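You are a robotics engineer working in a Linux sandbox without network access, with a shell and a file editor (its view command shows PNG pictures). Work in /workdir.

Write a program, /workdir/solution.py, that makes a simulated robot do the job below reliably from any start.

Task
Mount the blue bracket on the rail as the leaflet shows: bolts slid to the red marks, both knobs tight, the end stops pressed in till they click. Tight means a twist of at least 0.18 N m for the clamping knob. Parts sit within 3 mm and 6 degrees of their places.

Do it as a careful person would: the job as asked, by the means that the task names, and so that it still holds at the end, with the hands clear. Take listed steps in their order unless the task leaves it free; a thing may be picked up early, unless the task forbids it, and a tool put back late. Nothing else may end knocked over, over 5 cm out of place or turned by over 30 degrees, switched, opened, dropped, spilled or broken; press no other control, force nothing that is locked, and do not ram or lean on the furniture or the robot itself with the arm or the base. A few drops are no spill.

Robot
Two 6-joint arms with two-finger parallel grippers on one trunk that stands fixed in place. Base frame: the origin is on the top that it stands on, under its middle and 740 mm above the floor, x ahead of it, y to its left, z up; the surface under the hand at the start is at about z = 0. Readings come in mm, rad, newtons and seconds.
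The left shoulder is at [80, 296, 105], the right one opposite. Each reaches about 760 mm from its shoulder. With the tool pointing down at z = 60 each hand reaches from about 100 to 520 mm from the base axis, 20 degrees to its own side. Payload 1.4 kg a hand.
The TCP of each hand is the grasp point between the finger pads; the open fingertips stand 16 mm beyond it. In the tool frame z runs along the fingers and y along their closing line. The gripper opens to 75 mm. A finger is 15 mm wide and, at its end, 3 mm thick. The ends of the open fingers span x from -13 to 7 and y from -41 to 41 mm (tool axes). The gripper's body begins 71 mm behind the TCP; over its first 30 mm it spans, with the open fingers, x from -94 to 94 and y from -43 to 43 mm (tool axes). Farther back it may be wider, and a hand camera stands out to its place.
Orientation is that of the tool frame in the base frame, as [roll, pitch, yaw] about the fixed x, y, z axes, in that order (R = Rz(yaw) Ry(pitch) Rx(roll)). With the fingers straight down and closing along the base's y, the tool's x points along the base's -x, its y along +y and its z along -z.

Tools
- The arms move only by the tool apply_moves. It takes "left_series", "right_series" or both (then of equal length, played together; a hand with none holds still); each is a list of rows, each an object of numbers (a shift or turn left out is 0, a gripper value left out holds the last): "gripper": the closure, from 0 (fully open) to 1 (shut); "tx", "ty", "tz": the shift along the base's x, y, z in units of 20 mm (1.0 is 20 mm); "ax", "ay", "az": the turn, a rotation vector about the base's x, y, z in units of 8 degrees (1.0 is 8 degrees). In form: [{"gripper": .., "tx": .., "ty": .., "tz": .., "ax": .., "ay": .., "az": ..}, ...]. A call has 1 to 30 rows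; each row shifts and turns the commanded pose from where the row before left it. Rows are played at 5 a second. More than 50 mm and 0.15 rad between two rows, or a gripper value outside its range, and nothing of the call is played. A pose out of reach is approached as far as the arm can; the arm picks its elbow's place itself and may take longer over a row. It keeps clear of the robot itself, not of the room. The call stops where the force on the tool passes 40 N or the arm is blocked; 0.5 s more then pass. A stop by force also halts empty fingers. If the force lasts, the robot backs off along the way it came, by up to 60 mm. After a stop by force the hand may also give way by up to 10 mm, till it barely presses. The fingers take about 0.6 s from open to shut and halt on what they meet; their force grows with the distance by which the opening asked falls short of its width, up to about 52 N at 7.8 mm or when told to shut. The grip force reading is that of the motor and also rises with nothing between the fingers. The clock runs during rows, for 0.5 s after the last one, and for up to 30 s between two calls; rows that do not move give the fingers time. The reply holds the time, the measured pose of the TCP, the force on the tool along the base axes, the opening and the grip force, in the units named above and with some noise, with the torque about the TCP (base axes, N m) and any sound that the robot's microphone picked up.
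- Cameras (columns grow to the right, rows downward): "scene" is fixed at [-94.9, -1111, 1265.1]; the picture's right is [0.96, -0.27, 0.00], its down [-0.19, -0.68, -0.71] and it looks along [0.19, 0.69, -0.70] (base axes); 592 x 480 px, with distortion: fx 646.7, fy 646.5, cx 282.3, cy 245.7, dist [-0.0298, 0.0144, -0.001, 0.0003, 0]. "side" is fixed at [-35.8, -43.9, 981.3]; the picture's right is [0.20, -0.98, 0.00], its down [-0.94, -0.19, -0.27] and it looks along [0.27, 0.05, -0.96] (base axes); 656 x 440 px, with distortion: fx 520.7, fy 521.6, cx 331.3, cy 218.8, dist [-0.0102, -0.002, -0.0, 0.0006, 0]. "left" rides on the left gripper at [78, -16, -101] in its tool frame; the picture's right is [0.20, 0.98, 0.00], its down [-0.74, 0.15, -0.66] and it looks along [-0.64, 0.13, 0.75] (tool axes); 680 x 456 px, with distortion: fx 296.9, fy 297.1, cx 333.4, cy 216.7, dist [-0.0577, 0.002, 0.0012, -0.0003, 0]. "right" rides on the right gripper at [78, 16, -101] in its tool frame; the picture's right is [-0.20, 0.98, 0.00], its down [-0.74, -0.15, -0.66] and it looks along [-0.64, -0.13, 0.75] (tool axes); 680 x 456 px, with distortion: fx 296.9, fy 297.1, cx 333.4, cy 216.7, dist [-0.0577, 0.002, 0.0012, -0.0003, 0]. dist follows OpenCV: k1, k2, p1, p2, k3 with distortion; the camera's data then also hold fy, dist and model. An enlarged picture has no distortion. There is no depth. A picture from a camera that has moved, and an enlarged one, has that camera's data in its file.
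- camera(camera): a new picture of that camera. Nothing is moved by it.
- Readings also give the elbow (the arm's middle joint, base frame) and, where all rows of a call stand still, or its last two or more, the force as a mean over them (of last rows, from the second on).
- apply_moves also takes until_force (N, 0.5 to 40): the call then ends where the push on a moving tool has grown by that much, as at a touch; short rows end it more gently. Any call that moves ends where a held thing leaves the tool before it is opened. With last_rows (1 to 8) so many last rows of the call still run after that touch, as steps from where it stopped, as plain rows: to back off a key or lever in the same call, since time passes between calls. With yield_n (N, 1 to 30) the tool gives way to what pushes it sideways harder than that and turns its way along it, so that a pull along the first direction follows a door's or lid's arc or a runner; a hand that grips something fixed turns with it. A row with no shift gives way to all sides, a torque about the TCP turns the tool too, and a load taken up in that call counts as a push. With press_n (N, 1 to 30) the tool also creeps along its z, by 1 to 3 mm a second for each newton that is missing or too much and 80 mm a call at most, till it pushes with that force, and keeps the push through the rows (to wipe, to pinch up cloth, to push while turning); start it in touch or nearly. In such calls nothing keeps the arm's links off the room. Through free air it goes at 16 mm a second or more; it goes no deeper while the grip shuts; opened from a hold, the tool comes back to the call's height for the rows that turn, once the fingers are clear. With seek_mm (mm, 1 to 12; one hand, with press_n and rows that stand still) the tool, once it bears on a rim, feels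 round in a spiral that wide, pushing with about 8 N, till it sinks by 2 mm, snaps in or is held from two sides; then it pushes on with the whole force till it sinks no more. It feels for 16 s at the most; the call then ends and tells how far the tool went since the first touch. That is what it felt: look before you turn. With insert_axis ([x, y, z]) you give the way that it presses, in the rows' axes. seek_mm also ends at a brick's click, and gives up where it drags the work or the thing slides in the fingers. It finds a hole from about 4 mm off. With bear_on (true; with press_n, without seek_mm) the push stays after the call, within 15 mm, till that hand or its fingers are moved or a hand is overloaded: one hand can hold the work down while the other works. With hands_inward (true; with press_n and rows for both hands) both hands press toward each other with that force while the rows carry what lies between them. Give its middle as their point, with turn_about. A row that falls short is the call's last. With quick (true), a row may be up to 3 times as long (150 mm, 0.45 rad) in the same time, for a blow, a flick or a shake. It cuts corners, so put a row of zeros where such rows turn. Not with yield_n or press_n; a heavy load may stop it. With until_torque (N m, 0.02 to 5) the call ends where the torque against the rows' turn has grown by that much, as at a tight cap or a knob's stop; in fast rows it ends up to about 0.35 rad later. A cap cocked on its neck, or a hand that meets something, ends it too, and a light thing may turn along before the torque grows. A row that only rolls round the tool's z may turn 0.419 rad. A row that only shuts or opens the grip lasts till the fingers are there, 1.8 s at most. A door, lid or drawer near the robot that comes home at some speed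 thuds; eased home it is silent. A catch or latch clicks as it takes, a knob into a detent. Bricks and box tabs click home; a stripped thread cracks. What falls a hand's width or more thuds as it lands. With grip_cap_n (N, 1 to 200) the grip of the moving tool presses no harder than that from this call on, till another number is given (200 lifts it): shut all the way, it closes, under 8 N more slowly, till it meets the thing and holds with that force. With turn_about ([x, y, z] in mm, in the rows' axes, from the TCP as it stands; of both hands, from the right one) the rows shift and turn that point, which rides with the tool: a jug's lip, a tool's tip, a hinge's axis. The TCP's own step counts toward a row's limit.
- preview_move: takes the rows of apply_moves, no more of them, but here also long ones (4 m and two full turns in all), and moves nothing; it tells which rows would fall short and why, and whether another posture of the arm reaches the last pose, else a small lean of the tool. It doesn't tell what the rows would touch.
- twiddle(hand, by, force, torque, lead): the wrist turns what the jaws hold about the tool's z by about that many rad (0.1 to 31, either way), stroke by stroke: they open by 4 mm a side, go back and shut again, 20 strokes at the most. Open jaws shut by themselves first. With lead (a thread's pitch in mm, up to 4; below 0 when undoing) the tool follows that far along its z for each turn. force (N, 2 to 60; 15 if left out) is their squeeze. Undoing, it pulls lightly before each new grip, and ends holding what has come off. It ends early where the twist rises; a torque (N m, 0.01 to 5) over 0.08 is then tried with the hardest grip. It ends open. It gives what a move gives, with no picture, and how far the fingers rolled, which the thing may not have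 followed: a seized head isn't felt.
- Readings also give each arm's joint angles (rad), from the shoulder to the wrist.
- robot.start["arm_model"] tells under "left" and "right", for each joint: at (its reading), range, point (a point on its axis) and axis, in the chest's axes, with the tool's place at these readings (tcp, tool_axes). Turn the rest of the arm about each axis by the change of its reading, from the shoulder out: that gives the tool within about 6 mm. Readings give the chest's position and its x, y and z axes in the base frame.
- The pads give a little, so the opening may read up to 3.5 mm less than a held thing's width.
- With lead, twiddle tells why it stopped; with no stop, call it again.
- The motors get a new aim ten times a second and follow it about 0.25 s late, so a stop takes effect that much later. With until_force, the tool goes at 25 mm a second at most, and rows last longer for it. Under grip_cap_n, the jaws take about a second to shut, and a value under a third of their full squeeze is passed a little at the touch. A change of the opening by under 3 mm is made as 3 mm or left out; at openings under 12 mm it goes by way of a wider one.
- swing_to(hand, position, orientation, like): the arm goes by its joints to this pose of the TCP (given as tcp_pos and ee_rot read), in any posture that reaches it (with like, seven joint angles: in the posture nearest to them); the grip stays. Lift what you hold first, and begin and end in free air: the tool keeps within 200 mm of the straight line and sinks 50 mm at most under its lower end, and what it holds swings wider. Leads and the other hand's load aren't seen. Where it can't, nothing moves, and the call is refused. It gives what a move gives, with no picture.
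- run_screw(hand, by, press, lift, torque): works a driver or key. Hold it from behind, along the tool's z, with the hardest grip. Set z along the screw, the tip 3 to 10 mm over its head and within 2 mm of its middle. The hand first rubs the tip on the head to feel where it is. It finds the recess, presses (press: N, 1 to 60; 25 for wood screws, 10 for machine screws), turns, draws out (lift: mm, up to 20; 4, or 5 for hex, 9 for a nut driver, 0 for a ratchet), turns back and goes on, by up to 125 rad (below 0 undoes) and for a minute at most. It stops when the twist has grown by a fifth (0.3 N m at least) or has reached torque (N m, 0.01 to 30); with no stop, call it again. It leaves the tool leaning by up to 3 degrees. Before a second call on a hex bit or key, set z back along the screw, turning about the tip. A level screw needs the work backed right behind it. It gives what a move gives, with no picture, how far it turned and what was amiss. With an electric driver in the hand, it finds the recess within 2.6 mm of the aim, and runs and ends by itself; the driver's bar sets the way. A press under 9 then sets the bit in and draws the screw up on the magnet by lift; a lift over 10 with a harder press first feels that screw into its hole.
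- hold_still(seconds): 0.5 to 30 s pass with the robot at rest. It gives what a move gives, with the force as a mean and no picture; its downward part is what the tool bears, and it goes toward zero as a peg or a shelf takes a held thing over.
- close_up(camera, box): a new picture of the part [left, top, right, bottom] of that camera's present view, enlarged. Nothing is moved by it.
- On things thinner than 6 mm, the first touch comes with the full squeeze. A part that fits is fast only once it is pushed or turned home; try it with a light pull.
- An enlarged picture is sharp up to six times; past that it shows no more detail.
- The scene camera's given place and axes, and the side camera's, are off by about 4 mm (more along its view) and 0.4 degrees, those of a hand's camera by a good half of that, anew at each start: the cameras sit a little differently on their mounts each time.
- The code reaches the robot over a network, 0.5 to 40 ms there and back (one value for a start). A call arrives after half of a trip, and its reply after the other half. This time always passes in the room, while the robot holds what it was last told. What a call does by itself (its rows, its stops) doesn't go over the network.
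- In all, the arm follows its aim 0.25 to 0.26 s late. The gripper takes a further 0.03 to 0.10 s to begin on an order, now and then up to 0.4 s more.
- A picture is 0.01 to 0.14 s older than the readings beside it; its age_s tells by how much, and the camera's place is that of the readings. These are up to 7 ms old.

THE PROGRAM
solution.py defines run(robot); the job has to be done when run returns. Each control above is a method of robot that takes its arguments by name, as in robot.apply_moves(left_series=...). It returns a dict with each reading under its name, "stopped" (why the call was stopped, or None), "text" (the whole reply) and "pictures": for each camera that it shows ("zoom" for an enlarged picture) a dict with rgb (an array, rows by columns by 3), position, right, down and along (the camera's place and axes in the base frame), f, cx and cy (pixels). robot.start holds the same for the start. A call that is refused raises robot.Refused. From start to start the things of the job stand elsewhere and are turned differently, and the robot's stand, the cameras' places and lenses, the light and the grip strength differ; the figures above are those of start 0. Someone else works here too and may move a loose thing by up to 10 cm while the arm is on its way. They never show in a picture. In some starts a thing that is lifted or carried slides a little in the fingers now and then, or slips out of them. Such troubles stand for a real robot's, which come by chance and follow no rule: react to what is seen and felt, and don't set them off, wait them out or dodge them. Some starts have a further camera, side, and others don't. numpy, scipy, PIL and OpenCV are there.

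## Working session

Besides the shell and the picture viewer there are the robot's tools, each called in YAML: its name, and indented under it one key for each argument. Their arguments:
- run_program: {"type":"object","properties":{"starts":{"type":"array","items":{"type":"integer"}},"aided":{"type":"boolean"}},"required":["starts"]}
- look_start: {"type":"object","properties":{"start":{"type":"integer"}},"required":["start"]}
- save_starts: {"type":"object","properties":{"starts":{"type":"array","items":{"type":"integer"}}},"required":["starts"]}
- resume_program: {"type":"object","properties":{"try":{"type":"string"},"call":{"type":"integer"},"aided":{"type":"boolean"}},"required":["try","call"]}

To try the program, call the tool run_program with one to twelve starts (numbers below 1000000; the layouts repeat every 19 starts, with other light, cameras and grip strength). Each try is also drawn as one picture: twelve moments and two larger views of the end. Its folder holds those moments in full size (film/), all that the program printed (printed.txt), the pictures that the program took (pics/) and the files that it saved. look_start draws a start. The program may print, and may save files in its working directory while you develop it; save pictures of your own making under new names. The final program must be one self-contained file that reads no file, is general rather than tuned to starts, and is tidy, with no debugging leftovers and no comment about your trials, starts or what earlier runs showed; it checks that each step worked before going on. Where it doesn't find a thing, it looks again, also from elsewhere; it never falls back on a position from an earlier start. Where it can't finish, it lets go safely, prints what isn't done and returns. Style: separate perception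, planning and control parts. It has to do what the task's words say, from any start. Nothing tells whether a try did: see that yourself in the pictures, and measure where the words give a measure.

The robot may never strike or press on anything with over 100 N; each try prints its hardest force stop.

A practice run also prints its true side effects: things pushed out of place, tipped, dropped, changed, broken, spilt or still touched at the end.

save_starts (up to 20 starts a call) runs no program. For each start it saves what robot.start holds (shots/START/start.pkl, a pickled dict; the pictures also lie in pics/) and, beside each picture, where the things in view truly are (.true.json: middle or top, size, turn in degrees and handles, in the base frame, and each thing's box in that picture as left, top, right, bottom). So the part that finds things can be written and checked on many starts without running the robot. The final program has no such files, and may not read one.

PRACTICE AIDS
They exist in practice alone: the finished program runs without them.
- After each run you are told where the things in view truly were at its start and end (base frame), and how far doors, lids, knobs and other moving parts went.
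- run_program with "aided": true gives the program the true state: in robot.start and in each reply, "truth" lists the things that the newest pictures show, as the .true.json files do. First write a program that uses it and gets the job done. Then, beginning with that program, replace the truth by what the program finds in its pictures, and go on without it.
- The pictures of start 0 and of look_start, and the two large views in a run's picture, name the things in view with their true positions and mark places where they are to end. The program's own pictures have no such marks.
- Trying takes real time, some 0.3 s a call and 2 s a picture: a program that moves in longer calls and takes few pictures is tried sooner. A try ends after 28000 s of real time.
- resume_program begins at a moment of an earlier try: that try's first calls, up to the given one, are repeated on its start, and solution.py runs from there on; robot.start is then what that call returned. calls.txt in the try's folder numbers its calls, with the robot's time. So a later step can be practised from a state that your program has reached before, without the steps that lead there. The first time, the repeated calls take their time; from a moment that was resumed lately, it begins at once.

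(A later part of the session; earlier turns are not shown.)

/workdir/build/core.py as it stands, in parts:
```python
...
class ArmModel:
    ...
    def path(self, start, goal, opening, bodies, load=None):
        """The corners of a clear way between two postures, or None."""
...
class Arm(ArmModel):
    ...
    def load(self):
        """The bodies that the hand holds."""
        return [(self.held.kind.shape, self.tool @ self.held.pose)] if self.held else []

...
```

```bash
cd /workdir && sed -n 1,300p src/g_job.py
```

```text
HELD_SPREAD = (1.2, 0.5, 1.2, 0.012, 0.025, 0.05)
SLIPPED_SPREAD = (3, 1, 4, 0.04, 0.2, 0.15)
SEATED_SPREADS = {BOLT: (2, 0.4, 0.2, 0.005, 0.005, 0.05), BRACKET: (2, 1, 0.5, 0.01, 0.01, 0.03),
                  WASHER: (2, 1, 1, 0.02, 0.02, 0.01), KNOB: (2, 0.6, 1, 0.01, 0.01, 0.1),
                  STOP: (2, 0.5, 1, 0.015, 0.015, 0.04)}


class Handler(Surveyor):
    """Takes parts, keeps track of them in the fingers and brings them to poses on the rail."""

    def __init__(self, robot):
        super().__init__(robot)
        self.lost = []     # parts that are no longer where they were
        self.failed = []   # transfers that were begun and not finished

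    def fetch(self, part, ends):
        """Take a part in the way that suits its next move and return that plan, unless it needs no move."""
        scene, liked = self.scene, []
        try:
            for _ in range(6):
                transfer = plan_transfer(scene, self.arms, part, ends, [(old, 3) for old in self.failed] + liked)
                arm, hover = transfer.arm, moved(part.pose @ transfer.grasp, RAISE * Z)
                off = difference(hover, arm.tool)
                log("plan", part.kind.name, arm.side, "%.1f" % transfer.cost, "end", transfer.end, "lean %.0f" % (angle_between(hover[:3, 2], -Z) / DEG), hover[:3, 3], None if transfer.relay is None else transfer.relay[:3, 3])
                if liked and arm is self.active and length(off[:3]) < 10 and length(off[3:]) < 0.25:
                    self.failed.append(transfer)
                    self.take(transfer, part)
                    return transfer
                self.hover(arm, hover, transfer.width + SPARE_OPENING)
                self.refresh(arm, part)
                if scene.adopt(part):
                    return None
                liked = [(transfer, -1.5)]
            raise Trouble(f"the {part.kind.name} isn't seen clearly")
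        except Trouble:
            if part in scene.loose:
                scene.loose.remove(part)
                self.lost.append(part)
            raise

    def hover(self, arm, tool, opening):
        self.use(arm)
        arm.grip(opening)
        arm.travel(arm.chain.inverse(tool), self.scene.obstacles(arm))

    def refresh(self, arm, part):
        """Renew a loose part's pose from a close look."""
        kind, others = part.kind, self.scene.standing([part, *self.scene.boards])
        view = arm.look(around(part.centre, 1.2 * kind.shape.radius + 6))
        found = max(sight(kind, part.pose, [view], others, LOOSE_SPREAD, reach=4),
                    locate(kind, [view], others, np.r_[part.centre[:2], part.bottom], 20, LOOSE_SPREAD),
                    key=lambda s: s.score)
        if found.score < FAIR:
            raise Trouble(f"the {kind.name} isn't where it was")
        part.pose = nearest_alike(kind, settled(kind, found, view, others).pose, part.pose)

    def take(self, transfer, part):
        arm, grasp = transfer.arm, part.pose @ transfer.grasp
        arm.grip(transfer.width + SPARE_OPENING)
        arm.slide(moved(grasp, 25 * Z), grasp)
        arm.reach(arm.chain.inverse(grasp), 0.9, 4)
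        log("at grasp", difference(arm.tool, grasp) * np.repeat([1, 1000], 3))
        self.grasp(arm, part.kind, inverse(transfer.grasp), transfer.width)
        self.scene.loose.remove(part)
        lifted = moved(arm.tool, RAISE * Z)
        arm.slide(lifted, step=5)
        arm.reach(arm.chain.inverse(lifted), 2, 2)
        self.see_held(arm)

    def grasp(self, arm, kind, in_hand, width):
        arm.grip(0)
        log("width", arm.opening, width)
        if not arm.grips(width):
            raise Trouble(f"the fingers missed the {kind.name}")
        arm.held, arm.width, arm.empty_sag = Thing(kind, in_hand), width, arm.sag

    def see_held(self, arm, others=()):
        """Renew the held part's pose in the fingers, where it may have slid."""
        kind, T, pads = arm.held.kind, arm.tool @ arm.held.pose, arm.tool @ shift(z=10)
        if not arm.grips(arm.width):
            raise Trouble(f"the {kind.name} has slipped")
        view = arm.look(around(transform(T, kind.shape.centre), kind.shape.radius + 8))
        found = sight(kind, T, [view], others, HELD_SPREAD, pads)
        if found.support < 0.45 or found.strain > 6:
            starts = [pads @ shift(z=z) @ turn(Y, tilt) @ inverse(pads) @ T for z, tilt in grid((0, 5), (-0.25, 0, 0.25))]
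            slid = max((sight(kind, start, [view], others, SLIPPED_SPREAD, pads, 5) for start in starts),
                       key=lambda s: s.score)
            found = slid if slid.score > found.score + 0.06 else found
        log("held", "%.2f" % found.score, difference(inverse(arm.tool) @ found.pose, arm.held.pose) * np.repeat([1, 1000], 3))
        if found.score < 0.35:
            raise Trouble(f"the {kind.name} isn't seen in the fingers")
        arm.held.pose = inverse(arm.tool) @ found.pose

    def release(self, arm):
        arm.sag = arm.empty_sag
        arm.relax()
        arm.grip(arm.opening + 8)
        arm.held = None

    def set_down(self, arm, tool):
        """Leave the held part on the table, with the tool at about this pose."""
        held, tips = arm.held, transform(tool, both_fingers(arm.opening + 8))
        tool = moved(tool, -min(Thing(held.kind, tool @ held.pose).bottom, tips[:, 2].min()) * Z)
        above = arm.chain.inverse(moved(tool, RAISE * Z))
        arm.travel(above, self.scene.obstacles(arm))
        arm.reach(above, 2, 2)
        arm.slide(arm.chain.forward(arm.sunk(arm.chain.inverse(tool), -6)), step=5)
        arm.lower(9)
        part = Thing(held.kind, arm.tool @ held.pose)
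        self.release(arm)
        self.lost.append(part)
        arm.rise()
        self.refresh(arm, part)
        self.scene.loose.append(self.lost.pop())

    def see_rail(self, arm):
        """The rail's pose as this arm sees it now."""
        scene = self.scene
        found = sight(RAIL, scene.rail, [arm.look()], scene.on_rail() + arm.load(), (2, 2, 2, 0.008, 0.008, 0.01), reach=4)
        if found.support < 0.3:
            raise Trouble("the rail isn't where it was")
        return found.pose

    def see_mounted(self, arm, kind, end):
        """Renew the pose of a part on the rail; returns the rail's pose."""
        scene, rail = self.scene, self.see_rail(arm)
        T = rail @ scene.mounted[kind, end]
        view = arm.look(around(transform(T, kind.shape.centre), kind.shape.radius + 8))
        others = [(RAIL.shape, rail)] + scene.on_rail(rail, [(kind, end)]) + arm.load()
        found = sight(kind, T, [view], others, SEATED_SPREADS[kind], pose(rail[:3, :3], T[:3, 3]), 3)
        if found.score < GOOD or found.support < 0.3:
            turns = (-10, 0, 10) if kind is KNOB else (0,)
            starts = [moved(T, x * rail[:3, 0]) @ turn(Z, a * DEG) for x, a in grid((-5, -2.5, 0, 2.5, 5), turns)]
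            slid = max((sight(kind, start, [view], others, SEATED_SPREADS[kind], pose(rail[:3, :3], start[:3, 3]), 2)
                        for start in starts), key=lambda s: s.score)
            found = slid if slid.score > found.score + 0.05 else found
        log("mounted", kind.name, end, "%.2f" % found.score, difference(inverse(rail) @ found.pose, place_of(kind, end)) * np.repeat([1, 1000], 3))
        if found.score < (0.28 if kind is BOLT else FAIR) or found.strain > 30:
            raise Trouble(f"the {kind.name} isn't seen on the rail")
        scene.mounted[kind, end] = inverse(rail) @ found.pose
        return rail

    def confirm(self, kind, end):
        """See that a part sits on the rail, if need be from other sides; else it counts as lost."""
        scene, arm = self.scene, self.active
        part = Thing(kind, scene.rail @ scene.mounted[kind, end])
        for rank in (None, 0, 15, 30):
            if length(arm.tool[:3, 3] - part.centre) < 80 if rank is None else self.view_from(arm, part.centre, 170, rank=rank):
                with suppress(Trouble):
                    self.see_mounted(arm, kind, end)
                    return
        del scene.mounted[kind, end]
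        self.lost.append(part)
        raise Trouble(f"the {kind.name} doesn't sit on the rail")

    def carry(self, arm, end):
        """Bring the held part over the start of its route, turned in the handiest of its alike ways."""
        held, bodies = arm.held, self.scene.obstacles(arm)
        route = self.scene.rail @ route_of(held.kind, end)
        costs = route_costs(arm, held.kind, route, inverse(held.pose)[None], arm.width, bodies)[:, 0]
        if not np.isfinite(costs.min()):
            raise Trouble(f"the {held.kind.name} can't be brought to its place in this grasp")
        held.pose = held.pose @ inverse(held.kind.alike()[costs.argmin()])
        q = arm.chain.inverse(route[0] @ inverse(held.pose))
        arm.travel(q, bodies)
        arm.reach(q, 2, 2)

    def aim(self, arm, goal, height, tolerance):
        """Hold the part so that lowering it by `height` takes it to a goal in the rail's frame."""
        for k in range(8):
            self.see_held(arm)
            rail = self.see_rail(arm)
            if arm.line_up(rail @ goal @ inverse(arm.held.pose), height, tolerance * (1 + 0.15 * k)):
                return rail
        raise Trouble(f"the {arm.held.kind.name} can't be held steady over its place")

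    def meet(self, arm, kind, end, grasp, height, tolerance):
        """Hold the empty hand so that lowering it by `height` takes it to a grasp of a part on the rail."""
        for k in range(8):
            rail = self.see_mounted(arm, kind, end)
            place = pose(p=self.scene.mounted[kind, end][:3, 3])
            if arm.line_up(rail @ place @ grasp, height, tolerance * (1 + 0.15 * k)):
                return rail
        raise Trouble(f"the hand can't be held steady over the {kind.name}")

    def held_on(self, arm, rail):
        """The held part's pose in the rail's frame."""
        return inverse(rail) @ arm.tool @ arm.held.pose

    def slide_held(self, arm, rail, *goals):
        arm.slide(*[rail @ goal @ inverse(arm.held.pose) for goal in goals], step=3)
        log("slid", difference(self.held_on(arm, rail), goals[-1]) * np.repeat([1, 1000], 3), arm.wrench[:3])

    def leave(self, arm, end, rail, height=None):
        """Let go of the held part on the rail."""
        kind, held = arm.held.kind, flattened(self.held_on(arm, rail))
        height = place_of(kind, end)[2, 3] if height is None else height
        self.scene.mounted[kind, end] = moved(held, (0, -held[1, 3], height))
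        self.release(arm)
        arm.rise()


TIGHT = 0.32          # N m, well over what is asked for, as the twist is only reckoned
FIRST_TURN = 18 * DEG
MOST_STROKES = 80


class Fitter(Handler):
    """Mounts the parts and makes them fast."""

    def __init__(self, robot):
        super().__init__(robot)
        self.clicked = set()   # the ends whose stops have clicked

    def mount_bolt(self, arm, end):
        """Set the bolt on the end block, head across the rail, and slide it along the slot."""
        landing = shift(end * LANDING, 0, SLOT_FLOOR)
        for _ in range(3):
            rail = self.aim(arm, landing, 5, 1.0)
            arm.lower(6)
            self.slide_held(arm, rail, *[shift(end * x, 0, SLOT_FLOOR - 0.7) for x in (SLOT_END + 8, SLOT_END - 12)])
            if end * self.held_on(arm, rail)[0, 3] < SLOT_END - 6:
                self.slide_home(arm, end, rail)
                return
            self.slide_held(arm, rail, landing, moved(landing, 6 * Z))
        raise Trouble("the bolt doesn't enter the slot")

    def slide_home(self, arm, end, rail):
        """Slide the held part along the rail to its place and leave it there."""
        goal = moved(place_of(arm.held.kind, end), -0.7 * Z)
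        try:
            self.slide_held(arm, rail, goal)
            beyond = 0.0
            for _ in range(5):
                rail = self.see_rail(arm)
                self.see_held(arm, [(RAIL.shape, rail)] + self.scene.on_rail(rail))
                short = (goal - self.held_on(arm, rail))[0, 3]
                log("short", short)
                if abs(short) < 0.7:
                    break
                beyond = (beyond if beyond * short > 0 else 0) + 0.5 * short
                self.slide_held(arm, rail, moved(goal, beyond * X))
        finally:
            self.leave(arm, end, rail)

    def adjust(self, kind, end):
        """Take hold of a part that is a little off its place and slide it there."""
        scene = self.scene
        arm, grasp, width = plan_slide(scene, self.arms, kind, end)
        self.hover(arm, moved(scene.rail @ scene.mounted[kind, end] @ grasp, RAISE * Z), width + SPARE_OPENING)
        rail = self.meet(arm, kind, end, grasp, 16, 1.2)
        arm.lower(16)
        self.grasp(arm, kind, inverse(grasp), width)
        del scene.mounted[kind, end]
        self.slide_home(arm, end, rail)

    def enter(self, arm, mouth, tolerance, depth=4.0):
        """Lower the held part by a depth past the pose where it meets what it fits on; returns the rail's pose."""
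        for k in range(7):
            aside = (k > 1) * 1.2 * np.array([np.cos(2.5 * k), np.sin(2.5 * k), 0])
            rail = self.aim(arm, moved(mouth, aside - 2 * Z), 6, tolerance)
            arm.lower(12)
            log("entered", self.held_on(arm, rail)[:3, 3] - mouth[:3, 3])
            if self.held_on(arm, rail)[2, 3] < mouth[2, 3] - depth:
                return rail
            arm.lower(-8)
        raise Trouble(f"the {arm.held.kind.name} doesn't go on")

    def bolt_tip(self, arm, end):
        with suppress(Trouble):
            self.see_mounted(arm, BOLT, end)
        return transform(self.scene.mounted[BOLT, end], BOLT_LENGTH * Z) * (1, 0.5, 1)

    def mount_bracket(self, arm, end):
        place = place_of(BRACKET, end)
        rail = self.enter(arm, shift(z=SLOT_FLOOR + BOLT_LENGTH), 0.8)
        self.slide_held(arm, rail, moved(place, 3 * Z))
        rail = self.aim(arm, place, 3, 0.8)
        arm.lower(9)
        log("lowered", self.held_on(arm, rail)[:3, 3])
        self.leave(arm, end, rail)

    def mount_washer(self, arm, end):
        rail = self.enter(arm, pose(p=self.bolt_tip(arm, end)), 0.5)
        self.leave(arm, end, rail)

    def mount_stop(self, arm, end):
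        place = place_of(STOP, end)
        for _ in range(4):
            rail, clicks = self.aim(arm, moved(place, (TAB - 2) * Z), 6, 0.6), arm.clicks
            arm.lower(13)
            log("lowered", self.held_on(arm, rail)[:3, 3])
            if arm.clicks > clicks or self.held_on(arm, rail)[2, 3] < RAIL_TOP + 2.5:
                self.leave(arm, end, rail)
                if arm.clicks > clicks:
                    self.clicked.add(end)
                return
            arm.lower(-10)
```

```bash
cd /workdir && sed -n 300,570p src/g_job.py
```

```text
            arm.lower(-10)
        raise Trouble("the end stop doesn't enter the slot")

    def mount_knob(self, arm, end):
        """Set the knob on its bolt and turn it until a light pull shows that the thread has taken."""
        scene, grasp = self.scene, inverse(arm.held.pose)
        tip, bodies = self.bolt_tip(arm, end), scene.obstacles(arm)
        _, (first, last) = plan_stroke(arm, scene.rail @ pose(p=tip - 4 * Z), grasp, bodies)
        for k in range(6):
            arm.travel(arm.chain.inverse(scene.rail @ pose(p=tip + 20 * Z) @ turn(Z, first) @ grasp), bodies)
            rail, taken = self.enter(arm, pose(p=tip) @ turn(Z, first), 0.6, 1.3), True
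            try:
                self.start_thread(arm, rail, first, max(last, first - FIRST_TURN * (1 + k)))
                arm.lower(-13)
                log("pulled", self.held_on(arm, rail)[:3, 3])
                taken = self.held_on(arm, rail)[2, 3] < tip[2] + 2
            finally:
                if taken:
                    self.leave(arm, end, rail, tip[2] - 2.5)
            if taken:
                return
            arm.rise()
            tip = self.bolt_tip(arm, end)
        raise Trouble("the knob doesn't take on its bolt")

    def start_thread(self, arm, rail, first, last):
        """Turn the held knob with a light push, bit by bit, so that it doesn't stray off the bolt's tip."""
        seat, trim, angles = self.held_on(arm, rail)[:3, 3], -4 * Z, np.r_[first, spaced(first, last, 0.2)]
        for start, angle in zip(angles, angles[1:]):
            path = rail @ pose(p=seat + trim) @ turn(Z, spaced(start, angle, 0.07)) @ inverse(arm.held.pose)
            arm.play(arm.leading(arm.chain.inverse(path)))
            trim = trim - 0.5 * (self.held_on(arm, rail)[:3, 3] - seat) * (1, 1, 0)
            log("  start", "%.0f" % ((angle - first) / DEG), self.held_on(arm, rail)[:3, 3] - seat, trim)
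        arm.relax()

    def tighten(self, end):
        """Run a knob down stroke by stroke; where it gets tight off its mark, ease it and bring it there."""
        scene, mark = self.scene, end * MARK
        arm, (first, last) = plan_turning(scene, self.arms, end)
        log("turning", arm.side, first / DEG, last / DEG)
        grasp = turn(Z, first) @ TURNING_GRASP
        self.hover(arm, moved(scene.rail @ pose(p=scene.mounted[KNOB, end][:3, 3]) @ grasp, RAISE * Z), TURNING_OPENING)
        self.meet(arm, KNOB, end, grasp, 15, 1.0)
        arm.lower(15)
        screw, allowed = Screwing(angle=first), 1.5
        for _ in range(MOST_STROKES):
            self.stroke(arm, end, screw, *((last, first) if screw.tight else (first, last)))
            if screw.tight:
                self.see_mounted(arm, KNOB, end)
                if abs(scene.mounted[KNOB, end][0, 3] - mark) < allowed:
                    arm.rise()
                    return
                allowed += 0.25
        raise Trouble("the knob doesn't get tight")

    def stroke(self, arm, end, screw, start, finish):
        """Take the knob at one angle and turn it towards another, keeping it at its mark."""
        scene = self.scene
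        arm.swivel(scene.rail @ pose(p=scene.mounted[KNOB, end][:3, 3]), TURNING_GRASP, screw.angle, start)
        rail = self.meet(arm, KNOB, end, turn(Z, start) @ TURNING_GRASP, 0, 1.8)
        knob, in_hand = scene.mounted[KNOB, end], inverse(TURNING_GRASP)
        screw.learn(knob[0, 3])
        in_hand[0, 3] = (inverse(arm.tool) @ rail @ knob)[0, 3]
        self.grasp(arm, KNOB, in_hand, 31)
        seat, trim = place_of(KNOB, end)[2, 3], 0.0
        screw.gentle |= knob[2, 3] < seat + 1
        angle, screw.angle, screw.tight = start, start, False
        try:
            while abs(finish - angle) > 0.02:
                angle += np.clip(finish - angle, -screw.step, screw.step)
                turns = spaced(screw.angle, angle, 0.11)
                aims = end * MARK + screw.bias * (turns - start)
                path = rail @ pose(p=np.outer(aims + trim, X) + knob[2, 3] * Z) @ turn(Z, turns) @ inverse(in_hand)
                limit = {} if screw.gentle else {"until_torque": 0.25}
                stopped = arm.play(arm.leading(arm.chain.inverse(path)), **limit)
                now = self.held_on(arm, rail)
                screw.angle = angle + wrapped(heading(now[:3, 0]) - angle)
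                trim = np.clip(trim - 0.5 * (now[0, 3] - aims[-1]), -2.5, 2.5)
                screw.feel(arm.wrench[5], finish < start, stopped)
                log("  turn", "%.0f" % ((screw.angle - start) / DEG), np.round(now[:3, 3] - (end * MARK, 0, 0), 1).tolist(), "aim %.1f trim %.1f twist %.2f" % (aims[-1] - end * MARK, trim, arm.wrench[5]), arm.opening)
                if stopped or screw.tight:
                    break
        finally:
            turned, felt = screw.angle - start, self.held_on(arm, rail)[0, 3]
            screw.last = turned, felt
            height = max(knob[2, 3] + PITCH * turned / (2 * np.pi), seat)
            scene.mounted[KNOB, end] = shift(felt - screw.bias * turned, 0, height) @ flattened(pose(knob[:3, :3])) @ turn(Z, turned)
            arm.relax()
            arm.grip(TURNING_OPENING)
            arm.held = None

    def press_in(self, end, attempt):
        """Press an end stop down with the shut fingertips until it clicks."""
        scene = self.scene
        plans = plan_presses(scene, self.arms, end)
        if not plans:
            raise Trouble("no way to press the end stop")
        arm, tool = plans[7 * attempt % len(plans)]
        self.hover(arm, moved(scene.rail @ place_of(STOP, end) @ tool, RAISE * Z), 0)
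        self.meet(arm, STOP, end, tool, 6, 1.0)
        clicks = arm.clicks
        try:
            arm.lower(7)
            arm.press()
        finally:
            if arm.clicks > clicks:
                self.clicked.add(end)
        arm.rise()
        if end not in self.clicked:
            raise Trouble("the end stop didn't click")


@dataclass
class Screwing:
    """What is learnt in the strokes that run a knob down."""
    angle: float                # where the hand stands
    bias: float = 0.0           # how far the readings stray along the rail, per rad of a stroke
    last: tuple = (0.0, 0.0)    # the last stroke's turn, and where it left the knob by the readings
    gentle: bool = False
    tight: bool = False
    idle: tuple = (0.1,)        # the twists that were felt while the knob ran freely
    twist: float = 0.0

    @property
    def step(self):
        """How far to turn before the twist is felt again."""
        return 0.6 if not self.gentle else 0.2 if abs(self.twist) < 0.08 else 0.1

    def learn(self, seen):
        turned, felt = self.last
        if abs(turned) > 0.7:
            self.bias = np.clip(self.bias + 0.4 * ((felt - seen) / turned - self.bias), -2.5, 2.5)

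    def feel(self, twist, forward, stopped):
        if not self.gentle and not stopped:
            self.idle += (twist,)
        before, self.twist = self.twist, twist - np.median(self.idle)
        self.tight = forward and self.gentle and self.twist > TIGHT and before > TIGHT / 2
        self.gentle |= stopped


STEPS = ((BOLT, SIDES), (BRACKET, (0,)), (WASHER, SIDES), (KNOB, SIDES), (STOP, SIDES))
MOST_STEPS, MOST_TROUBLES = 120, 25


class Job(Fitter):
    """Goes through the leaflet's steps in their order, and gets over mishaps."""

    def __init__(self, robot):
        super().__init__(robot)
        self.preparations = [self.wake, self.calibrate_arms, self.find_leaflet, self.find_things]
        self.done, self.attempts, self.troubled = set(), Counter(), False

    def undone(self):
        return [(kind, end) for kind, ends in STEPS for end in ends if (kind, end) not in self.done]

    def work(self):
        troubles = 0
        for _ in range(MOST_STEPS):
            if not self.undone() or troubles > MOST_TROUBLES:
                return
            try:
                self.step()
            except Trouble as trouble:
                print("Trouble:", trouble)
                log("TROUBLE", trouble)
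                troubles, self.troubled = troubles + 1, True

    def step(self):
        mark(self)
        if self.troubled:
            self.recover()
        elif self.preparations:
            self.preparations[0]()
            del self.preparations[0]
        else:
            kind = self.undone()[0][0]
            ends = [end for other, end in self.undone() if other is kind]
            begun = [end for end in ends if (kind, end) in self.scene.mounted]
            if begun:
                self.finish(kind, begun[0])
            else:
                self.bring(kind, ends)

    def bring(self, kind, ends):
        """Move a loose part to the rail, or first to where it can be taken better."""
        hand = self.active.tool[:3, 3]
        parts = [part for part in self.scene.loose if part.kind is kind]
        if not parts:
            self.lost.append(Thing(kind, pose(p=hand)))
            raise Trouble(f"no {kind.name} was found")
        transfer = self.fetch(min(parts, key=lambda part: length(part.centre - hand)), ends)
        if transfer is None:
            return
        if transfer.relay is not None:
            self.set_down(transfer.arm, transfer.relay)
        else:
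            mount = {BOLT: self.mount_bolt, BRACKET: self.mount_bracket, WASHER: self.mount_washer,
                     KNOB: self.mount_knob, STOP: self.mount_stop}[kind]
            self.carry(transfer.arm, transfer.end)
            mount(transfer.arm, transfer.end)
        self.failed.clear()

    def finish(self, kind, end):
        """Check a part that has been put on the rail, and move it to its place or make it fast."""
        self.confirm(kind, end)
        attempt = self.attempts[kind, end]
        self.attempts[kind, end] += 1
        off = abs((self.scene.mounted[kind, end] - place_of(kind, end))[0, 3])
        loose_stop = kind is STOP and end not in self.clicked
        if (kind in (BOLT, BRACKET) or loose_stop) and off > min(1.4 + 0.4 * attempt, 2.6):
            self.adjust(kind, end)
        elif loose_stop:
            self.press_in(end, attempt)
        else:
            if kind is KNOB:
                self.tighten(end)
            self.done.add((kind, end))
            log("DONE", kind.name, end)

    def recover(self):
        """Get the hand clear and empty, then look for what may have moved."""
        scene, arm = self.scene, self.active or self.arms[0]
        if arm.held and arm.opening < 1:
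            self.lost.append(Thing(arm.held.kind, arm.tool @ arm.held.pose))
            arm.held = None
        if arm.shut and not arm.held:
            arm.grip(arm.opening + 8)
        arm.regain()
        if arm.held:
            self.set_down(arm, plan_set_down(scene, self.arms, arm))
            arm.regain()
        if not self.preparations:
            self.check_rail()
        while self.lost:
            if self.missing(self.lost[-1].kind):
                self.search(self.lost[-1].kind, self.lost[-1].centre)
            self.lost.pop()
        self.troubled = False

    def stand_clear(self):
        """Set down what is still held and take the hands away from the work."""
        self.lost.clear()
        if self.troubled:
            with suppress(Trouble):
                self.recover()
        for arm in self.arms:
            with suppress(Trouble):
                if arm.held:
                    below = Thing(arm.held.kind, arm.tool @ arm.held.pose)
                    arm.slide(moved(arm.tool, (self.scene.level(below.centre) - below.bottom) * Z))
                    self.release(arm)
                    arm.rise()
            with suppress(Trouble):
                self.park(arm)


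def run(robot):
    job = Job(robot)
    job.work()
    job.stand_clear()
    for kind, end in job.undone():
        print("Not done:", kind.name, {-1: "at the rail's first end", 0: "", 1: "at the rail's second end"}[end])
    if not job.undone():
        print("The bracket is mounted: both knobs are tight and both end stops have clicked.")
```

```bash
cd /workdir && cat dev/harness.py dev/ed.py dev/mkset.py dev/evloc.py dev/multi.py; cat dev/brief.sh; cat tools/build.py; ls tmp | head -50
```

```text
"""dev only: logs calls, fits and state"""
import os; os.environ['OMP_NUM_THREADS']=os.environ['OPENBLAS_NUM_THREADS']='1'
import glob,sys,pickle,time,traceback,shutil; sys.path[:0]=['/workdir/build']
import core
from core import np,cv2
cv2.setNumThreads(1); np.set_printoptions(precision=1,suppress=True,linewidth=200)
class Spy:
    def __init__(s,robot,n0=0):
        s.r=robot; s.start=robot.start; s.Refused=robot.Refused; s.n=n0; s.clock=0; s.calls=[]; s.f=open('dev.log','w',buffering=1); s.t0=time.time(); s.fits=[]; s.truth=robot.start.get('truth')
    def log(s,*a): print('[%d %.0fs/%.0f]'%(s.n,s.clock,time.time()-s.t0),*a,file=s.f)
    def __getattr__(s,name):
        fn=getattr(s.r,name)
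        def call(**k):
            r=fn(**k); s.n+=1; s.clock=r.get('clock',s.clock); s.truth=r.get('truth',s.truth)
            s.calls.append((s.n,name,k,{a:b for a,b in r.items() if a not in('pictures','truth')}))
            extra=[l for l in r['text'].split('\n') if not l.startswith(('left_','right_','clock','chest','left joints','right joints','left mean','right mean')) and 'times; it has' not in l and l.strip()]
            if name not in('camera','close_up') and(r['stopped'] or extra): s.log('  !',name,r['stopped'],' | '.join(extra)[:400])
            return r
        return call
    def __getstate__(s): return {}
    def __setstate__(s,d): pass
NAMES={id(v.shape):k for k,v in vars(core).items() if isinstance(v,core.Kind)}
NAMES.update({id(b.shape):'BOARD%d'%i for i,b in enumerate(core.BOARDS)})
def install(spy):
    core.log=spy.log
    look=core.Arm.look
    def look2(self,*a,**k):
        v=look(self,*a,**k); v.n=spy.n; spy.fits.append(('view',spy.n,self.side,v.pose,self.wood,self.opening,self.tool,self.reading)); return v
    core.Arm.look=look2
    depth=[0]
    def wrap(name):
        fn=getattr(core,name)
        def w(*a,**k):
            depth[0]+=1; t=time.process_time()
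            try: r=fn(*a,**k)
            finally: depth[0]-=1
            if depth[0]==0:
                shape=a[0] if name=='fit' else a[0].shape; views=a[1] if name=='locate' else [a[2]] if name=='settled' else a[2]; others=a[2] if name=='locate' else a[3]
                nm=NAMES.get(id(shape),'FINGERS')
                spy.fits.append(('fit',[v.n for v in views],name,nm,r.pose,r.support,r.colouring,r.strain,[(NAMES.get(id(s)),T) for s,T in others]))
                spy.log('   ',name,nm,'pic',views[0].n,'sup %.2f col %.2f strain %.1f score %.2f'%(r.support,r.colouring,r.strain,r.score),core.transform(r.pose,shape.centre),'tilt %.1f'%(core.angle_between(r.pose[:3,2],core.Z)/core.DEG),'%.1fs'%(time.process_time()-t))
            return r
        setattr(core,name,w)
    for n in('fit','sight','locate','settled'): wrap(n)
class P(pickle.Pickler):
    def persistent_id(s,o):
        if isinstance(o,Spy): return 'robot'
        for k,v in vars(core).items():
            if v is o and isinstance(o,core.Kind): return k
        for i,b in enumerate(core.BOARDS):
            if b is o: return 'BOARDS[%d]'%i
def save(obj,f): P(open(f,'wb')).dump(obj)
def restore(f,robot=None):
    class U(pickle.Unpickler):
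        def persistent_load(s,k): return robot if k=='robot' else eval(k,vars(core))
    return U(open(f,'rb')).load()
def finish(spy): pickle.dump((spy.calls,spy.fits),open('spy.pkl','wb'))
def drive(robot,resume=None,body=None):
    """resume=(run dir name, call)"""
    spy=Spy(robot,resume[1] if resume else 0); install(spy)
    def mark(job): save(job,'step%d.pkl'%spy.n); spy.log('STEP',[(k.name,e) for k,e in job.undone()][:1],'troubled' if job.troubled else '')
    core.mark=mark
    try:
        job=restore(glob.glob('/workdir/runs/%s*/step%d.pkl'%resume)[0],spy) if resume else core.Job(spy)
        if body: body(job,spy)
        else:
            job.work(); job.stand_clear(); save(job,'end.pkl'); spy.log('END undone',[(k.name,e) for k,e in job.undone()]); print('undone',[(k.name,e) for k,e in job.undone()])
    except Exception: spy.log(traceback.format_exc()); print('CRASH')
    finally: finish(spy)
def sub(f,a,b,n=1):
    s=open(f).read(); assert s.count(a)>=1,(f,a); open(f,'w').write(s.replace(a,b) if n==0 else s.replace(a,b,n))
def cut(f,a,b,new):
    "replace from marker a up to marker b (None: the end)"
    s=open(f).read(); i=s.index(a); j=len(s) if b is None else s.index(b,i+1); open(f,'w').write(s[:i]+new+s[j:])
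A,B,C,D,Ec,F,G=['/workdir/src/'+x for x in('a_geometry.py','b_shapes.py','c_perception.py','d_planning.py','e_control.py','f_survey.py','g_job.py')]
"""builds tmp/locset.pkl (close-up locate cases with labels) and tmp/heldset.pkl"""
import sys,re; sys.path.insert(0,'/workdir/dev')
from show import *
from truth import truth
NM={'short slot bolt':'BOLT','angle bracket':'BRACKET','gold washer':'WASHER','clamping knob':'KNOB','end stop':'STOP'}
cases=[];held=[]
for d in sorted(glob.glob('/workdir/runs/02[67]_start*')):
    name=d.split('/')[-1]; r=Run(name); st=int(name.split('start')[1])%19
    parts=[(NM[t['name']],np.array(t['centre']),t['tilt']) for t in truth(st) if t['name'] in NM]
    log=open(d+'/dev.log').read(); first=int(re.search(r'\[(\d+) [^\]]*\] plan',log)[1])
    grips=[]
    for n,nm,k,rep in r.calls:
        for s in('left','right'):
            if nm=='apply_moves' and k.get(s+'_series')==[{'gripper':1.0}]: grips.append((n,np.array(rep[s+'_tcp_pos'])))
    seen={}
    for f in r.fits:
        if f[0]=='fit' and f[2]=='locate' and f[3] in NM.values() and len(f[1])==1:
            n=f[1][0]; P=r.views[n][3]; pic=json.load(open(r.file[n][:-4]+'.json'))
            ray=P[:3,:3]@unit(np.array([(340-pic['cx'])/pic['f'],(228-pic['cy'])/pic['f'],1]))
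            hit=[(c,t) for k,c,t in parts if k==f[3] and length(np.cross(c-P[:3,3],ray))<16]
            if hit:
                c,t=hit[0]
                if any(m<n and length((p-c)[:2])<35 and p[2]<80 for m,p in grips): continue
                if n>first and f[5]<0.1 and not name.endswith(('13','17','7')): continue
                lab=(c,t)
            elif n<first: lab=None
            else: continue
            key=(f[3],tuple(np.round(P[:3,3]/15)),tuple(np.round(ray*15)))
            if key in seen: continue
            seen[key]=1
            cases.append(dict(run=name,n=n,kind=f[3],lab=lab,pic=r.file[n],view=r.views[n],others=[o for o in f[8] if o[0]],ray=ray,old=f[4:8]))
    lines=re.findall(r'\[(\d+) [^\]]*\] held (\S+) \[(.*?)\]',log); prev=-99
    for n,sc,dv in lines:
        n=int(n); fs=[f for f in r.fits if f[0]=='fit' and f[1][0]==n]
        firstlook=any(0<n-m<=4 for m,p in grips)
        held.append(dict(run=name,n=n,kind=fs[0][3],pic=r.file[n],view=r.views[n],fits=[f[4:8] for f in fs],others=[o for o in fs[0][8] if o[0]],d=np.array(dv.split(),float),first=firstlook))
pickle.dump(cases,open('/workdir/tmp/locset.pkl','wb')); pickle.dump(held,open('/workdir/tmp/heldset.pkl','wb'))
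from collections import Counter
print(Counter((c['kind'],c['lab'] is not None) for c in cases)); print(Counter((c['kind'],c['first']) for c in held))
import sys; sys.path.insert(0,'/workdir/dev')
from show import *
from multiprocessing import Pool
def view(c):
    p=json.load(open(c['pic'][:-4]+'.json')); p['rgb']=cv2.imread(c['pic'])[...,::-1].copy()
    _,_,side,P,wood,opening,tool,reading=c['view'][:8]
    v=View(p,P,wood,[(make_fingers(round(opening,1)),tool),(PALM,tool)]); v.tool=tool; return v
def one(c):
    v=view(c); kind=getattr(core,c['kind']); others=[(SH[a],T) for a,T in c['others']]
    seed=v.eye+c['ray']*(20-v.eye[2])/c['ray'][2]; seed[2]=np.mean(kind.heights)
    f=locate(kind,[v],others,seed,0.7*kind.shape.radius+8,LOOSE_SPREAD)
    cen=transform(f.pose,kind.shape.centre); tilt=angle_between(f.pose[:3,2],Z)/DEG
    if c['lab'] is None: return 'F',f.score,f.support,f.colouring
    vis=1-v.hidden([])[tuple(np.clip(np.int32(v.project(around(c['lab'][0],12))),0,v.size-1).T[::-1])].mean()
    ok=length(np.cross(cen-c['lab'][0],c['ray']))<7 and abs(tilt-c['lab'][1])<12
    return ('T' if ok else 'W' if vis>0.99 else 'H'),f.score,f.support,f.colouring
if __name__=='__main__':
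    cases=[c for c in pickle.load(open('/workdir/tmp/locset.pkl','rb')) if c['kind'] in sys.argv[1:]]
    res=Pool(2).map(one,cases)
    for k in sys.argv[1:]:
        for lab in 'TWHF':
            rs=sorted((r[1],r[2],r[3],c['run'][2:].replace('_start','/')+':%d'%c['n']) for r,c in zip(res,cases) if c['kind']==k and r[0]==lab)
            if not rs: continue
            a=np.array([r[:3] for r in rs]); ex=rs[:5] if lab=='T' else rs[::-1][:6]
            print(k,lab,len(rs),'score pct',np.round(np.percentile(a[:,0],[5,25,50,95]),2).tolist(),' '.join('%s=%.2f(%.2f)'%(e[3],e[0],e[1]) for e in ex))
"""multi.py out run:pic ..."""
import sys; sys.path.insert(0,'/workdir/dev')
from show import *
ims=[];R={}
for a in sys.argv[2:]:
    run,n=a.split(':'); n=int(n); run=run if '_' in run else '027_start'+run
    r=R.setdefault(run,None) or Run(run+'/' if 0 else run) ; R[run]=r
    v=r.view(n); im=draw(v,v.hand[:1],col=(255,0,255),hand=False); txt=a; last={}
    sc=lambda f:f[5]+0.4*f[6]-0.005*min(f[7],16)
    for f in r.fits:
        if f[0]=='fit' and f[1][0]==n and (f[3] not in last or f[2]=='settled' or sc(f)>sc(last[f[3]])): last[f[3]]=f
    for f in last.values():
        im=draw(v,[(r.shape(f[3],n),f[4])],r.others(f),im,hand=f[3]!='FINGERS'); txt+=' %s %.2f/%.2f'%(f[3][:4],f[5],f[6])
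    cv2.putText(im,txt,(4,20),0,0.65,(0,255,255),2); ims.append(im)
c=1 if len(ims)==1 else 2 if len(ims)<=6 else 3 if len(ims)<=12 else 4
tile(ims,sys.argv[1],c,[680,680,520,420][c-1])
#!/bin/bash
# brief.sh RUN from to : log without fits
awk -v a=$2 -v b=$3 '{n=substr($1,2)+0} n>=a && n<=b' /workdir/runs/$1/dev.log | grep -v "    sight\|    reach \[\|  turn \|    fit \|aim \[\|STEP\|width \|at grasp${4:+\|$4}" | sed 's/s\/[0-9]*\]/]/; s/  */ /g' | cut -c1-140
import glob,os,sys,re
os.makedirs('/workdir/build',exist_ok=True)
s=''.join(open(f).read() for f in sorted(glob.glob('/workdir/src/*.py')))
open('/workdir/build/core.py','w').write(s)
f=''.join(l for l in s.splitlines(True) if not re.match(r'\s*(log|mark)\(',l))
open('/workdir/build/final.py','w').write(f)
if 'final' in sys.argv: open('/workdir/solution.py','w').write(f)
print(s.count('\n'),'lines')
a.png
e.py
e1.py
heldset.pkl
l.txt
locset.pkl
t.py
```

```bash
cd /workdir && cat dev/show.py dev/truth.py dev/p1.py; ls runs | tail -20; nproc; free -g | head -2; df -h /workdir | tail -1
```

```text
"""python dev/show.py RUN out.png [pic numbers | kind names]: draws logged fits"""
import sys,glob,json,os,pickle; sys.path.insert(0,'/workdir/dev')
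from harness import *
from core import *
SH={n:(getattr(core,n).shape if hasattr(core,n) else BOARDS[int(n[-1])].shape) for n in NAMES.values()}
class Run:
    def __init__(s,r):
        s.d=sorted(glob.glob(f'/workdir/runs/{r}*'),key=len)[0]; s.calls,s.fits=pickle.load(open(s.d+'/spy.pkl','rb'))
        files=sorted((f for f in glob.glob(s.d+'/pics/*.png') if not os.path.basename(f).startswith('000_')),key=lambda f:int(os.path.basename(f).split('_')[0]))
        cams=[c[0] for c in s.calls if c[1] in('camera','close_up')]
        s.file=dict(zip(cams[::-1],files[::-1])); s.views={f[1]:f for f in s.fits if f[0]=='view'}
    def pic(s,n):
        f=s.file[n]; c=json.load(open(f[:-4]+'.json')); c['rgb']=cv2.imread(f)[...,::-1].copy(); return c
    def view(s,n):
        _,_,side,P,wood,opening,tool,reading=s.views[n][:8]
        v=View(s.pic(n),P,wood,[(make_fingers(round(opening,1)),tool),(PALM,tool)]); v.n=n; v.tool=tool; v.opening=opening; v.side=side; v.reading=reading; return v
    def shape(s,nm,n): return SH.get(nm) or make_fingers(round(s.views[n][5],1),0,4)
    def others(s,f): return [(s.shape(a,f[1][0]),T) for a,T in f[8] if a]
def draw(v,items,others=(),im=None,col=(0,255,0),hand=True):
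    im=np.clip(v.image,0,255).astype(np.uint8)[...,::-1].copy() if im is None else im
    h=v.hand
    if not hand: v.hand=[]
    for sh,T in items:
        o=Outline(sh,T,v,list(others),3,spacing=3)
        for x,y in np.rint(o.pixels).astype(int): im[y,x]=col
    v.hand=h
    return im
def tile(ims,out,cols=2,w=680):
    ims=[cv2.resize(i,(w,int(w*456/680)),interpolation=cv2.INTER_AREA) for i in ims]
    while len(ims)%cols: ims.append(ims[0]*0)
    cv2.imwrite(out,np.vstack([np.hstack(ims[i:i+cols]) for i in range(0,len(ims),cols)]))
if __name__=='__main__':
    r=Run(sys.argv[1]); sel=sys.argv[3:]; ims=[]
    ns=[n for n in r.views if str(n) in sel or any(f[0]=='fit' and f[1][0]==n and f[3] in sel for f in r.fits)]
    for n in ns:
        v=r.view(n); im=draw(v,v.hand[:1],col=(255,0,255),hand=False); txt=str(n)
        last={}
        for f in r.fits:
            if f[0]=='fit' and f[1][0]==n: 
                if f[3] not in last or f[2]=='settled' or f[5]+0.4*f[6]-0.005*min(f[7],16)>last[f[3]][5]+0.4*last[f[3]][6]-0.005*min(last[f[3]][7],16): last[f[3]]=f
        for f in last.values():
            im=draw(v,[(r.shape(f[3],n),f[4])],r.others(f),im,hand=f[3]!='FINGERS'); txt+=' %s %.2f/%.2f'%(f[3][:4],f[5],f[6])
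        cv2.putText(im,txt,(4,20),0,0.65,(0,255,255),2); ims.append(im)
    c=1 if len(ims)==1 else 2 if len(ims)<=6 else 3 if len(ims)<=12 else 4
    tile(ims,sys.argv[2],c,[680,680,520,420][c-1]); print(ns)
import json,glob,numpy as np
def truth(i):
    seen={}
    for f in glob.glob(f'/workdir/shots/{i}/pics/*.true.json'):
        d=json.load(open(f)); d=d['things'] if isinstance(d,dict) and 'things' in d else d
        for t in d: seen[(t['name'],tuple(t.get('centre',t.get('top',[]))))]=t
    return list(seen.values())
import sys,pickle,time; sys.path[:0]=['/workdir/build','/workdir/dev']
from core import *
from truth import truth
np.set_printoptions(precision=1,suppress=True,linewidth=170)
KIND={'short slot bolt':BOLT,'gold washer':WASHER,'clamping knob':KNOB,'end stop':STOP,'angle bracket':BRACKET,'slotted rail':RAIL,'short bolt board':BOARDS[0],'bracket board':BOARDS[1]}
def world(i):
    s=pickle.load(open(f'/workdir/shots/{i}/start.pkl','rb')); arms=[]
    for h in('left','right'):
        T=pose(Rotation.from_euler('xyz',s[h+'_ee_rot']).as_matrix(),s[h+'_tcp_pos']); a=ArmModel(Chain(s,h),inverse(T)@stated_pose(s['pictures'][h])); a.side=h; arms.append(a)
    sc=Scene(arms)
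    for t in truth(i):
        if 'size' not in t: continue
        yaw=t['yaw']*DEG; c=np.array(t['centre'])
        if t['name']=='rail leaflet': sc.leaflet=Thing(LEAFLET,shift(*c[:2])@turn(Z,yaw)@shift(y=-96)); continue
        k=KIND[t['name']]
        if k is RAIL: sc.rail=shift(*c[:2])@turn(Z,yaw)
        elif k in BOARDS: sc.boards.append(Thing(k,shift(*c[:2])@turn(Z,yaw)))
        else:
            rest=min(k.rests,key=lambda r:abs(abs(r[1])-t['tilt'])); z=t['foot_top_z'][0]; z=0 if z<6 else z
            sc.loose.append(Thing(k,k.resting(rest,yaw,(c[0],c[1],z)))); sc.loose[-1].tilt=t['tilt']
    sc.bare=(CELLS[...,0]>50)&(CELLS[...,0]<460)&(abs(CELLS[...,1])<520)
    return sc,arms
def tryplan(*a):
    try: return plan_transfer(*a)
    except Trouble: return None
if __name__=='__main__':
  sc,arms=world(0); ch=arms[0].chain; q=np.random.default_rng(0).uniform([-1.5,-.5,.6,-1.4,.3,-2],[1.5,1.2,2.5,1.4,2.8,2],(1000,6)); e=abs(ch.inverse(ch.forward(q))-q).max(1); print('ik',np.percentile(e,[50,90,99])*1000)
  for a in arms: print(a.chain.forward(a.ready(0))[:3,3],a.chain.forward(a.ready(1.3))[:3,3])
  for i in map(int,sys.argv[1:]):
    sc,arms=world(i); out=[]; t0=time.time()
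    for k in PARTS:
        ends=[1] if k is BRACKET else [-1,1]
        for p in [p for p in sc.loose if p.kind is k]:
            o=k.name[:4]+(str(p.tilt) if p.tilt else '')+':'
            for _ in range(5):
                t=tryplan(sc,arms,p,ends)
                if t is None: o+="NONE"; break
                pass
                lean=angle_between((p.pose@t.grasp)[:3,2],-Z)/DEG
                o+='%s%.0f'%(t.arm.side[0].upper(),t.cost)+('/%.0f'%lean if lean>5 else '')
                if t.relay is None: ends.remove(t.end); sc.mounted[k,t.end]=place_of(k,t.end); break
                T=t.relay@inverse(t.grasp); 
                rest=min(k.rests[:k.firm],key=lambda r:abs(abs(r[1])*DEG-angle_between(T[:3,2],Z)))
                zz=Z if rest[1]==0 else unit(T[:3,2]*(1,1,0))*np.sin(rest[1]*DEG)+Z*np.cos(rest[1]*DEG)
                T=pose(aligning(T[:3,2],zz)@T[:3,:3],T[:3,3]); p.pose=moved(T,-Z*transform(T,k.shape.corners)[:,2].min()); o+='>(%d,%d,%d)'%(*p.centre[:2],rest[1])
            sc.loose.remove(p); out.append(o)
    print(i,'%.0fs'%(time.time()-t0),' '.join(out),flush=True)
022_start0
023_start0
024_start0
025_start0
026_start0
026_start3
026_start4
026_start5
027_start1
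027_start10
027_start12
027_start13
027_start15
027_start17
027_start18
027_start2
027_start6
027_start7
027_start8
027_start9
2
               total        used        free      shared  buff/cache   available
Mem:               3           0           3           0           0           3
/dev/vda        252G  7.3G   74G   9% /
```

```bash
cd /workdir && cat > tmp/e.py <<'EOF'
import sys; sys.path.insert(0,'/workdir/dev')
from show import *
H=pickle.load(open('/workdir/tmp/heldset.pkl','rb'))
B=[h for h in H if h['kind']=='BOLT']
print(len(B))
bad=[h for h in B if len(h['fits'])>1]
print(len(bad))
for h in B:
    f=h['fits']
    if len(f)>1:
        best=max(f[1:],key=lambda f:f[1]+0.4*f[2]-0.005*min(f[3],16))
        if abs(h['d'][3:]).max()>120 or abs(h['d'][:3]).max()>2.5:
            print(h['run'][2:].replace('_start','/'),h['n'],'F' if h['first'] else ' ','nom %.2f/%.2f/%.0f'%f[0][1:],'slid %.2f/%.2f/%.0f'%best[1:],np.round(h['d']).astype(int).tolist())
EOF
python tmp/e.py | head -90
```

```text
389
122
7/1 130 F nom 0.36/0.80/2 slid 0.50/0.79/5 [-4, 1, 7, -14, -3, -6]
7/1 152 F nom 0.15/0.72/2 slid 0.32/0.71/2 [4, 1, 0, -3, 32, 36]
7/1 252 F nom 0.17/0.21/1 slid 0.27/0.53/3 [-10, 1, -1, -27, -499, -34]
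7/1 296 F nom 0.30/0.67/1 slid 0.35/0.78/2 [-6, 1, 6, -22, -326, -20]
7/10 130 F nom 0.34/0.62/1 slid 0.37/0.76/2 [-9, 2, 7, -39, -377, -37]
7/10 326 F nom 0.31/0.53/2 slid 0.38/0.72/3 [-10, 1, 7, -31, -408, -32]
7/10 417 F nom 0.30/0.60/2 slid 0.35/0.75/1 [-7, 2, 6, -32, -297, -31]
7/10 504 F nom 0.31/0.58/3 slid 0.37/0.73/1 [-7, 2, 4, -31, -322, -37]
7/13 273 F nom 0.33/-0.46/2 slid 0.29/0.06/1 [-5, 2, -11, -4, -418, -36]
7/13 359 F nom 0.33/-0.48/1 slid 0.41/0.03/1 [-6, 2, -12, -8, -419, -42]
7/13 379 F nom 0.33/0.64/2 slid 0.33/0.83/1 [-7, 2, 3, -39, -339, -28]
7/18 280 F nom 0.30/0.29/3 slid 0.52/0.30/3 [-3, 0, 0, 0, 9, 10]
7/18 360 F nom 0.32/0.33/0 slid 0.37/0.44/2 [-7, 1, 5, -41, -304, 47]
7/18 364   nom 0.28/0.57/1 slid 0.40/0.51/0 [-4, 0, 5, -2, -158, 16]
7/2 228 F nom 0.35/0.65/1 slid 0.39/0.74/3 [-10, 1, 7, -29, -410, -3]
7/6 248 F nom 0.38/0.77/1 slid 0.47/0.79/5 [-3, 1, 4, 8, 10, 9]
7/8 182 F nom 0.37/0.65/4 slid 0.46/0.77/2 [-9, 1, 6, -15, -406, -34]
```

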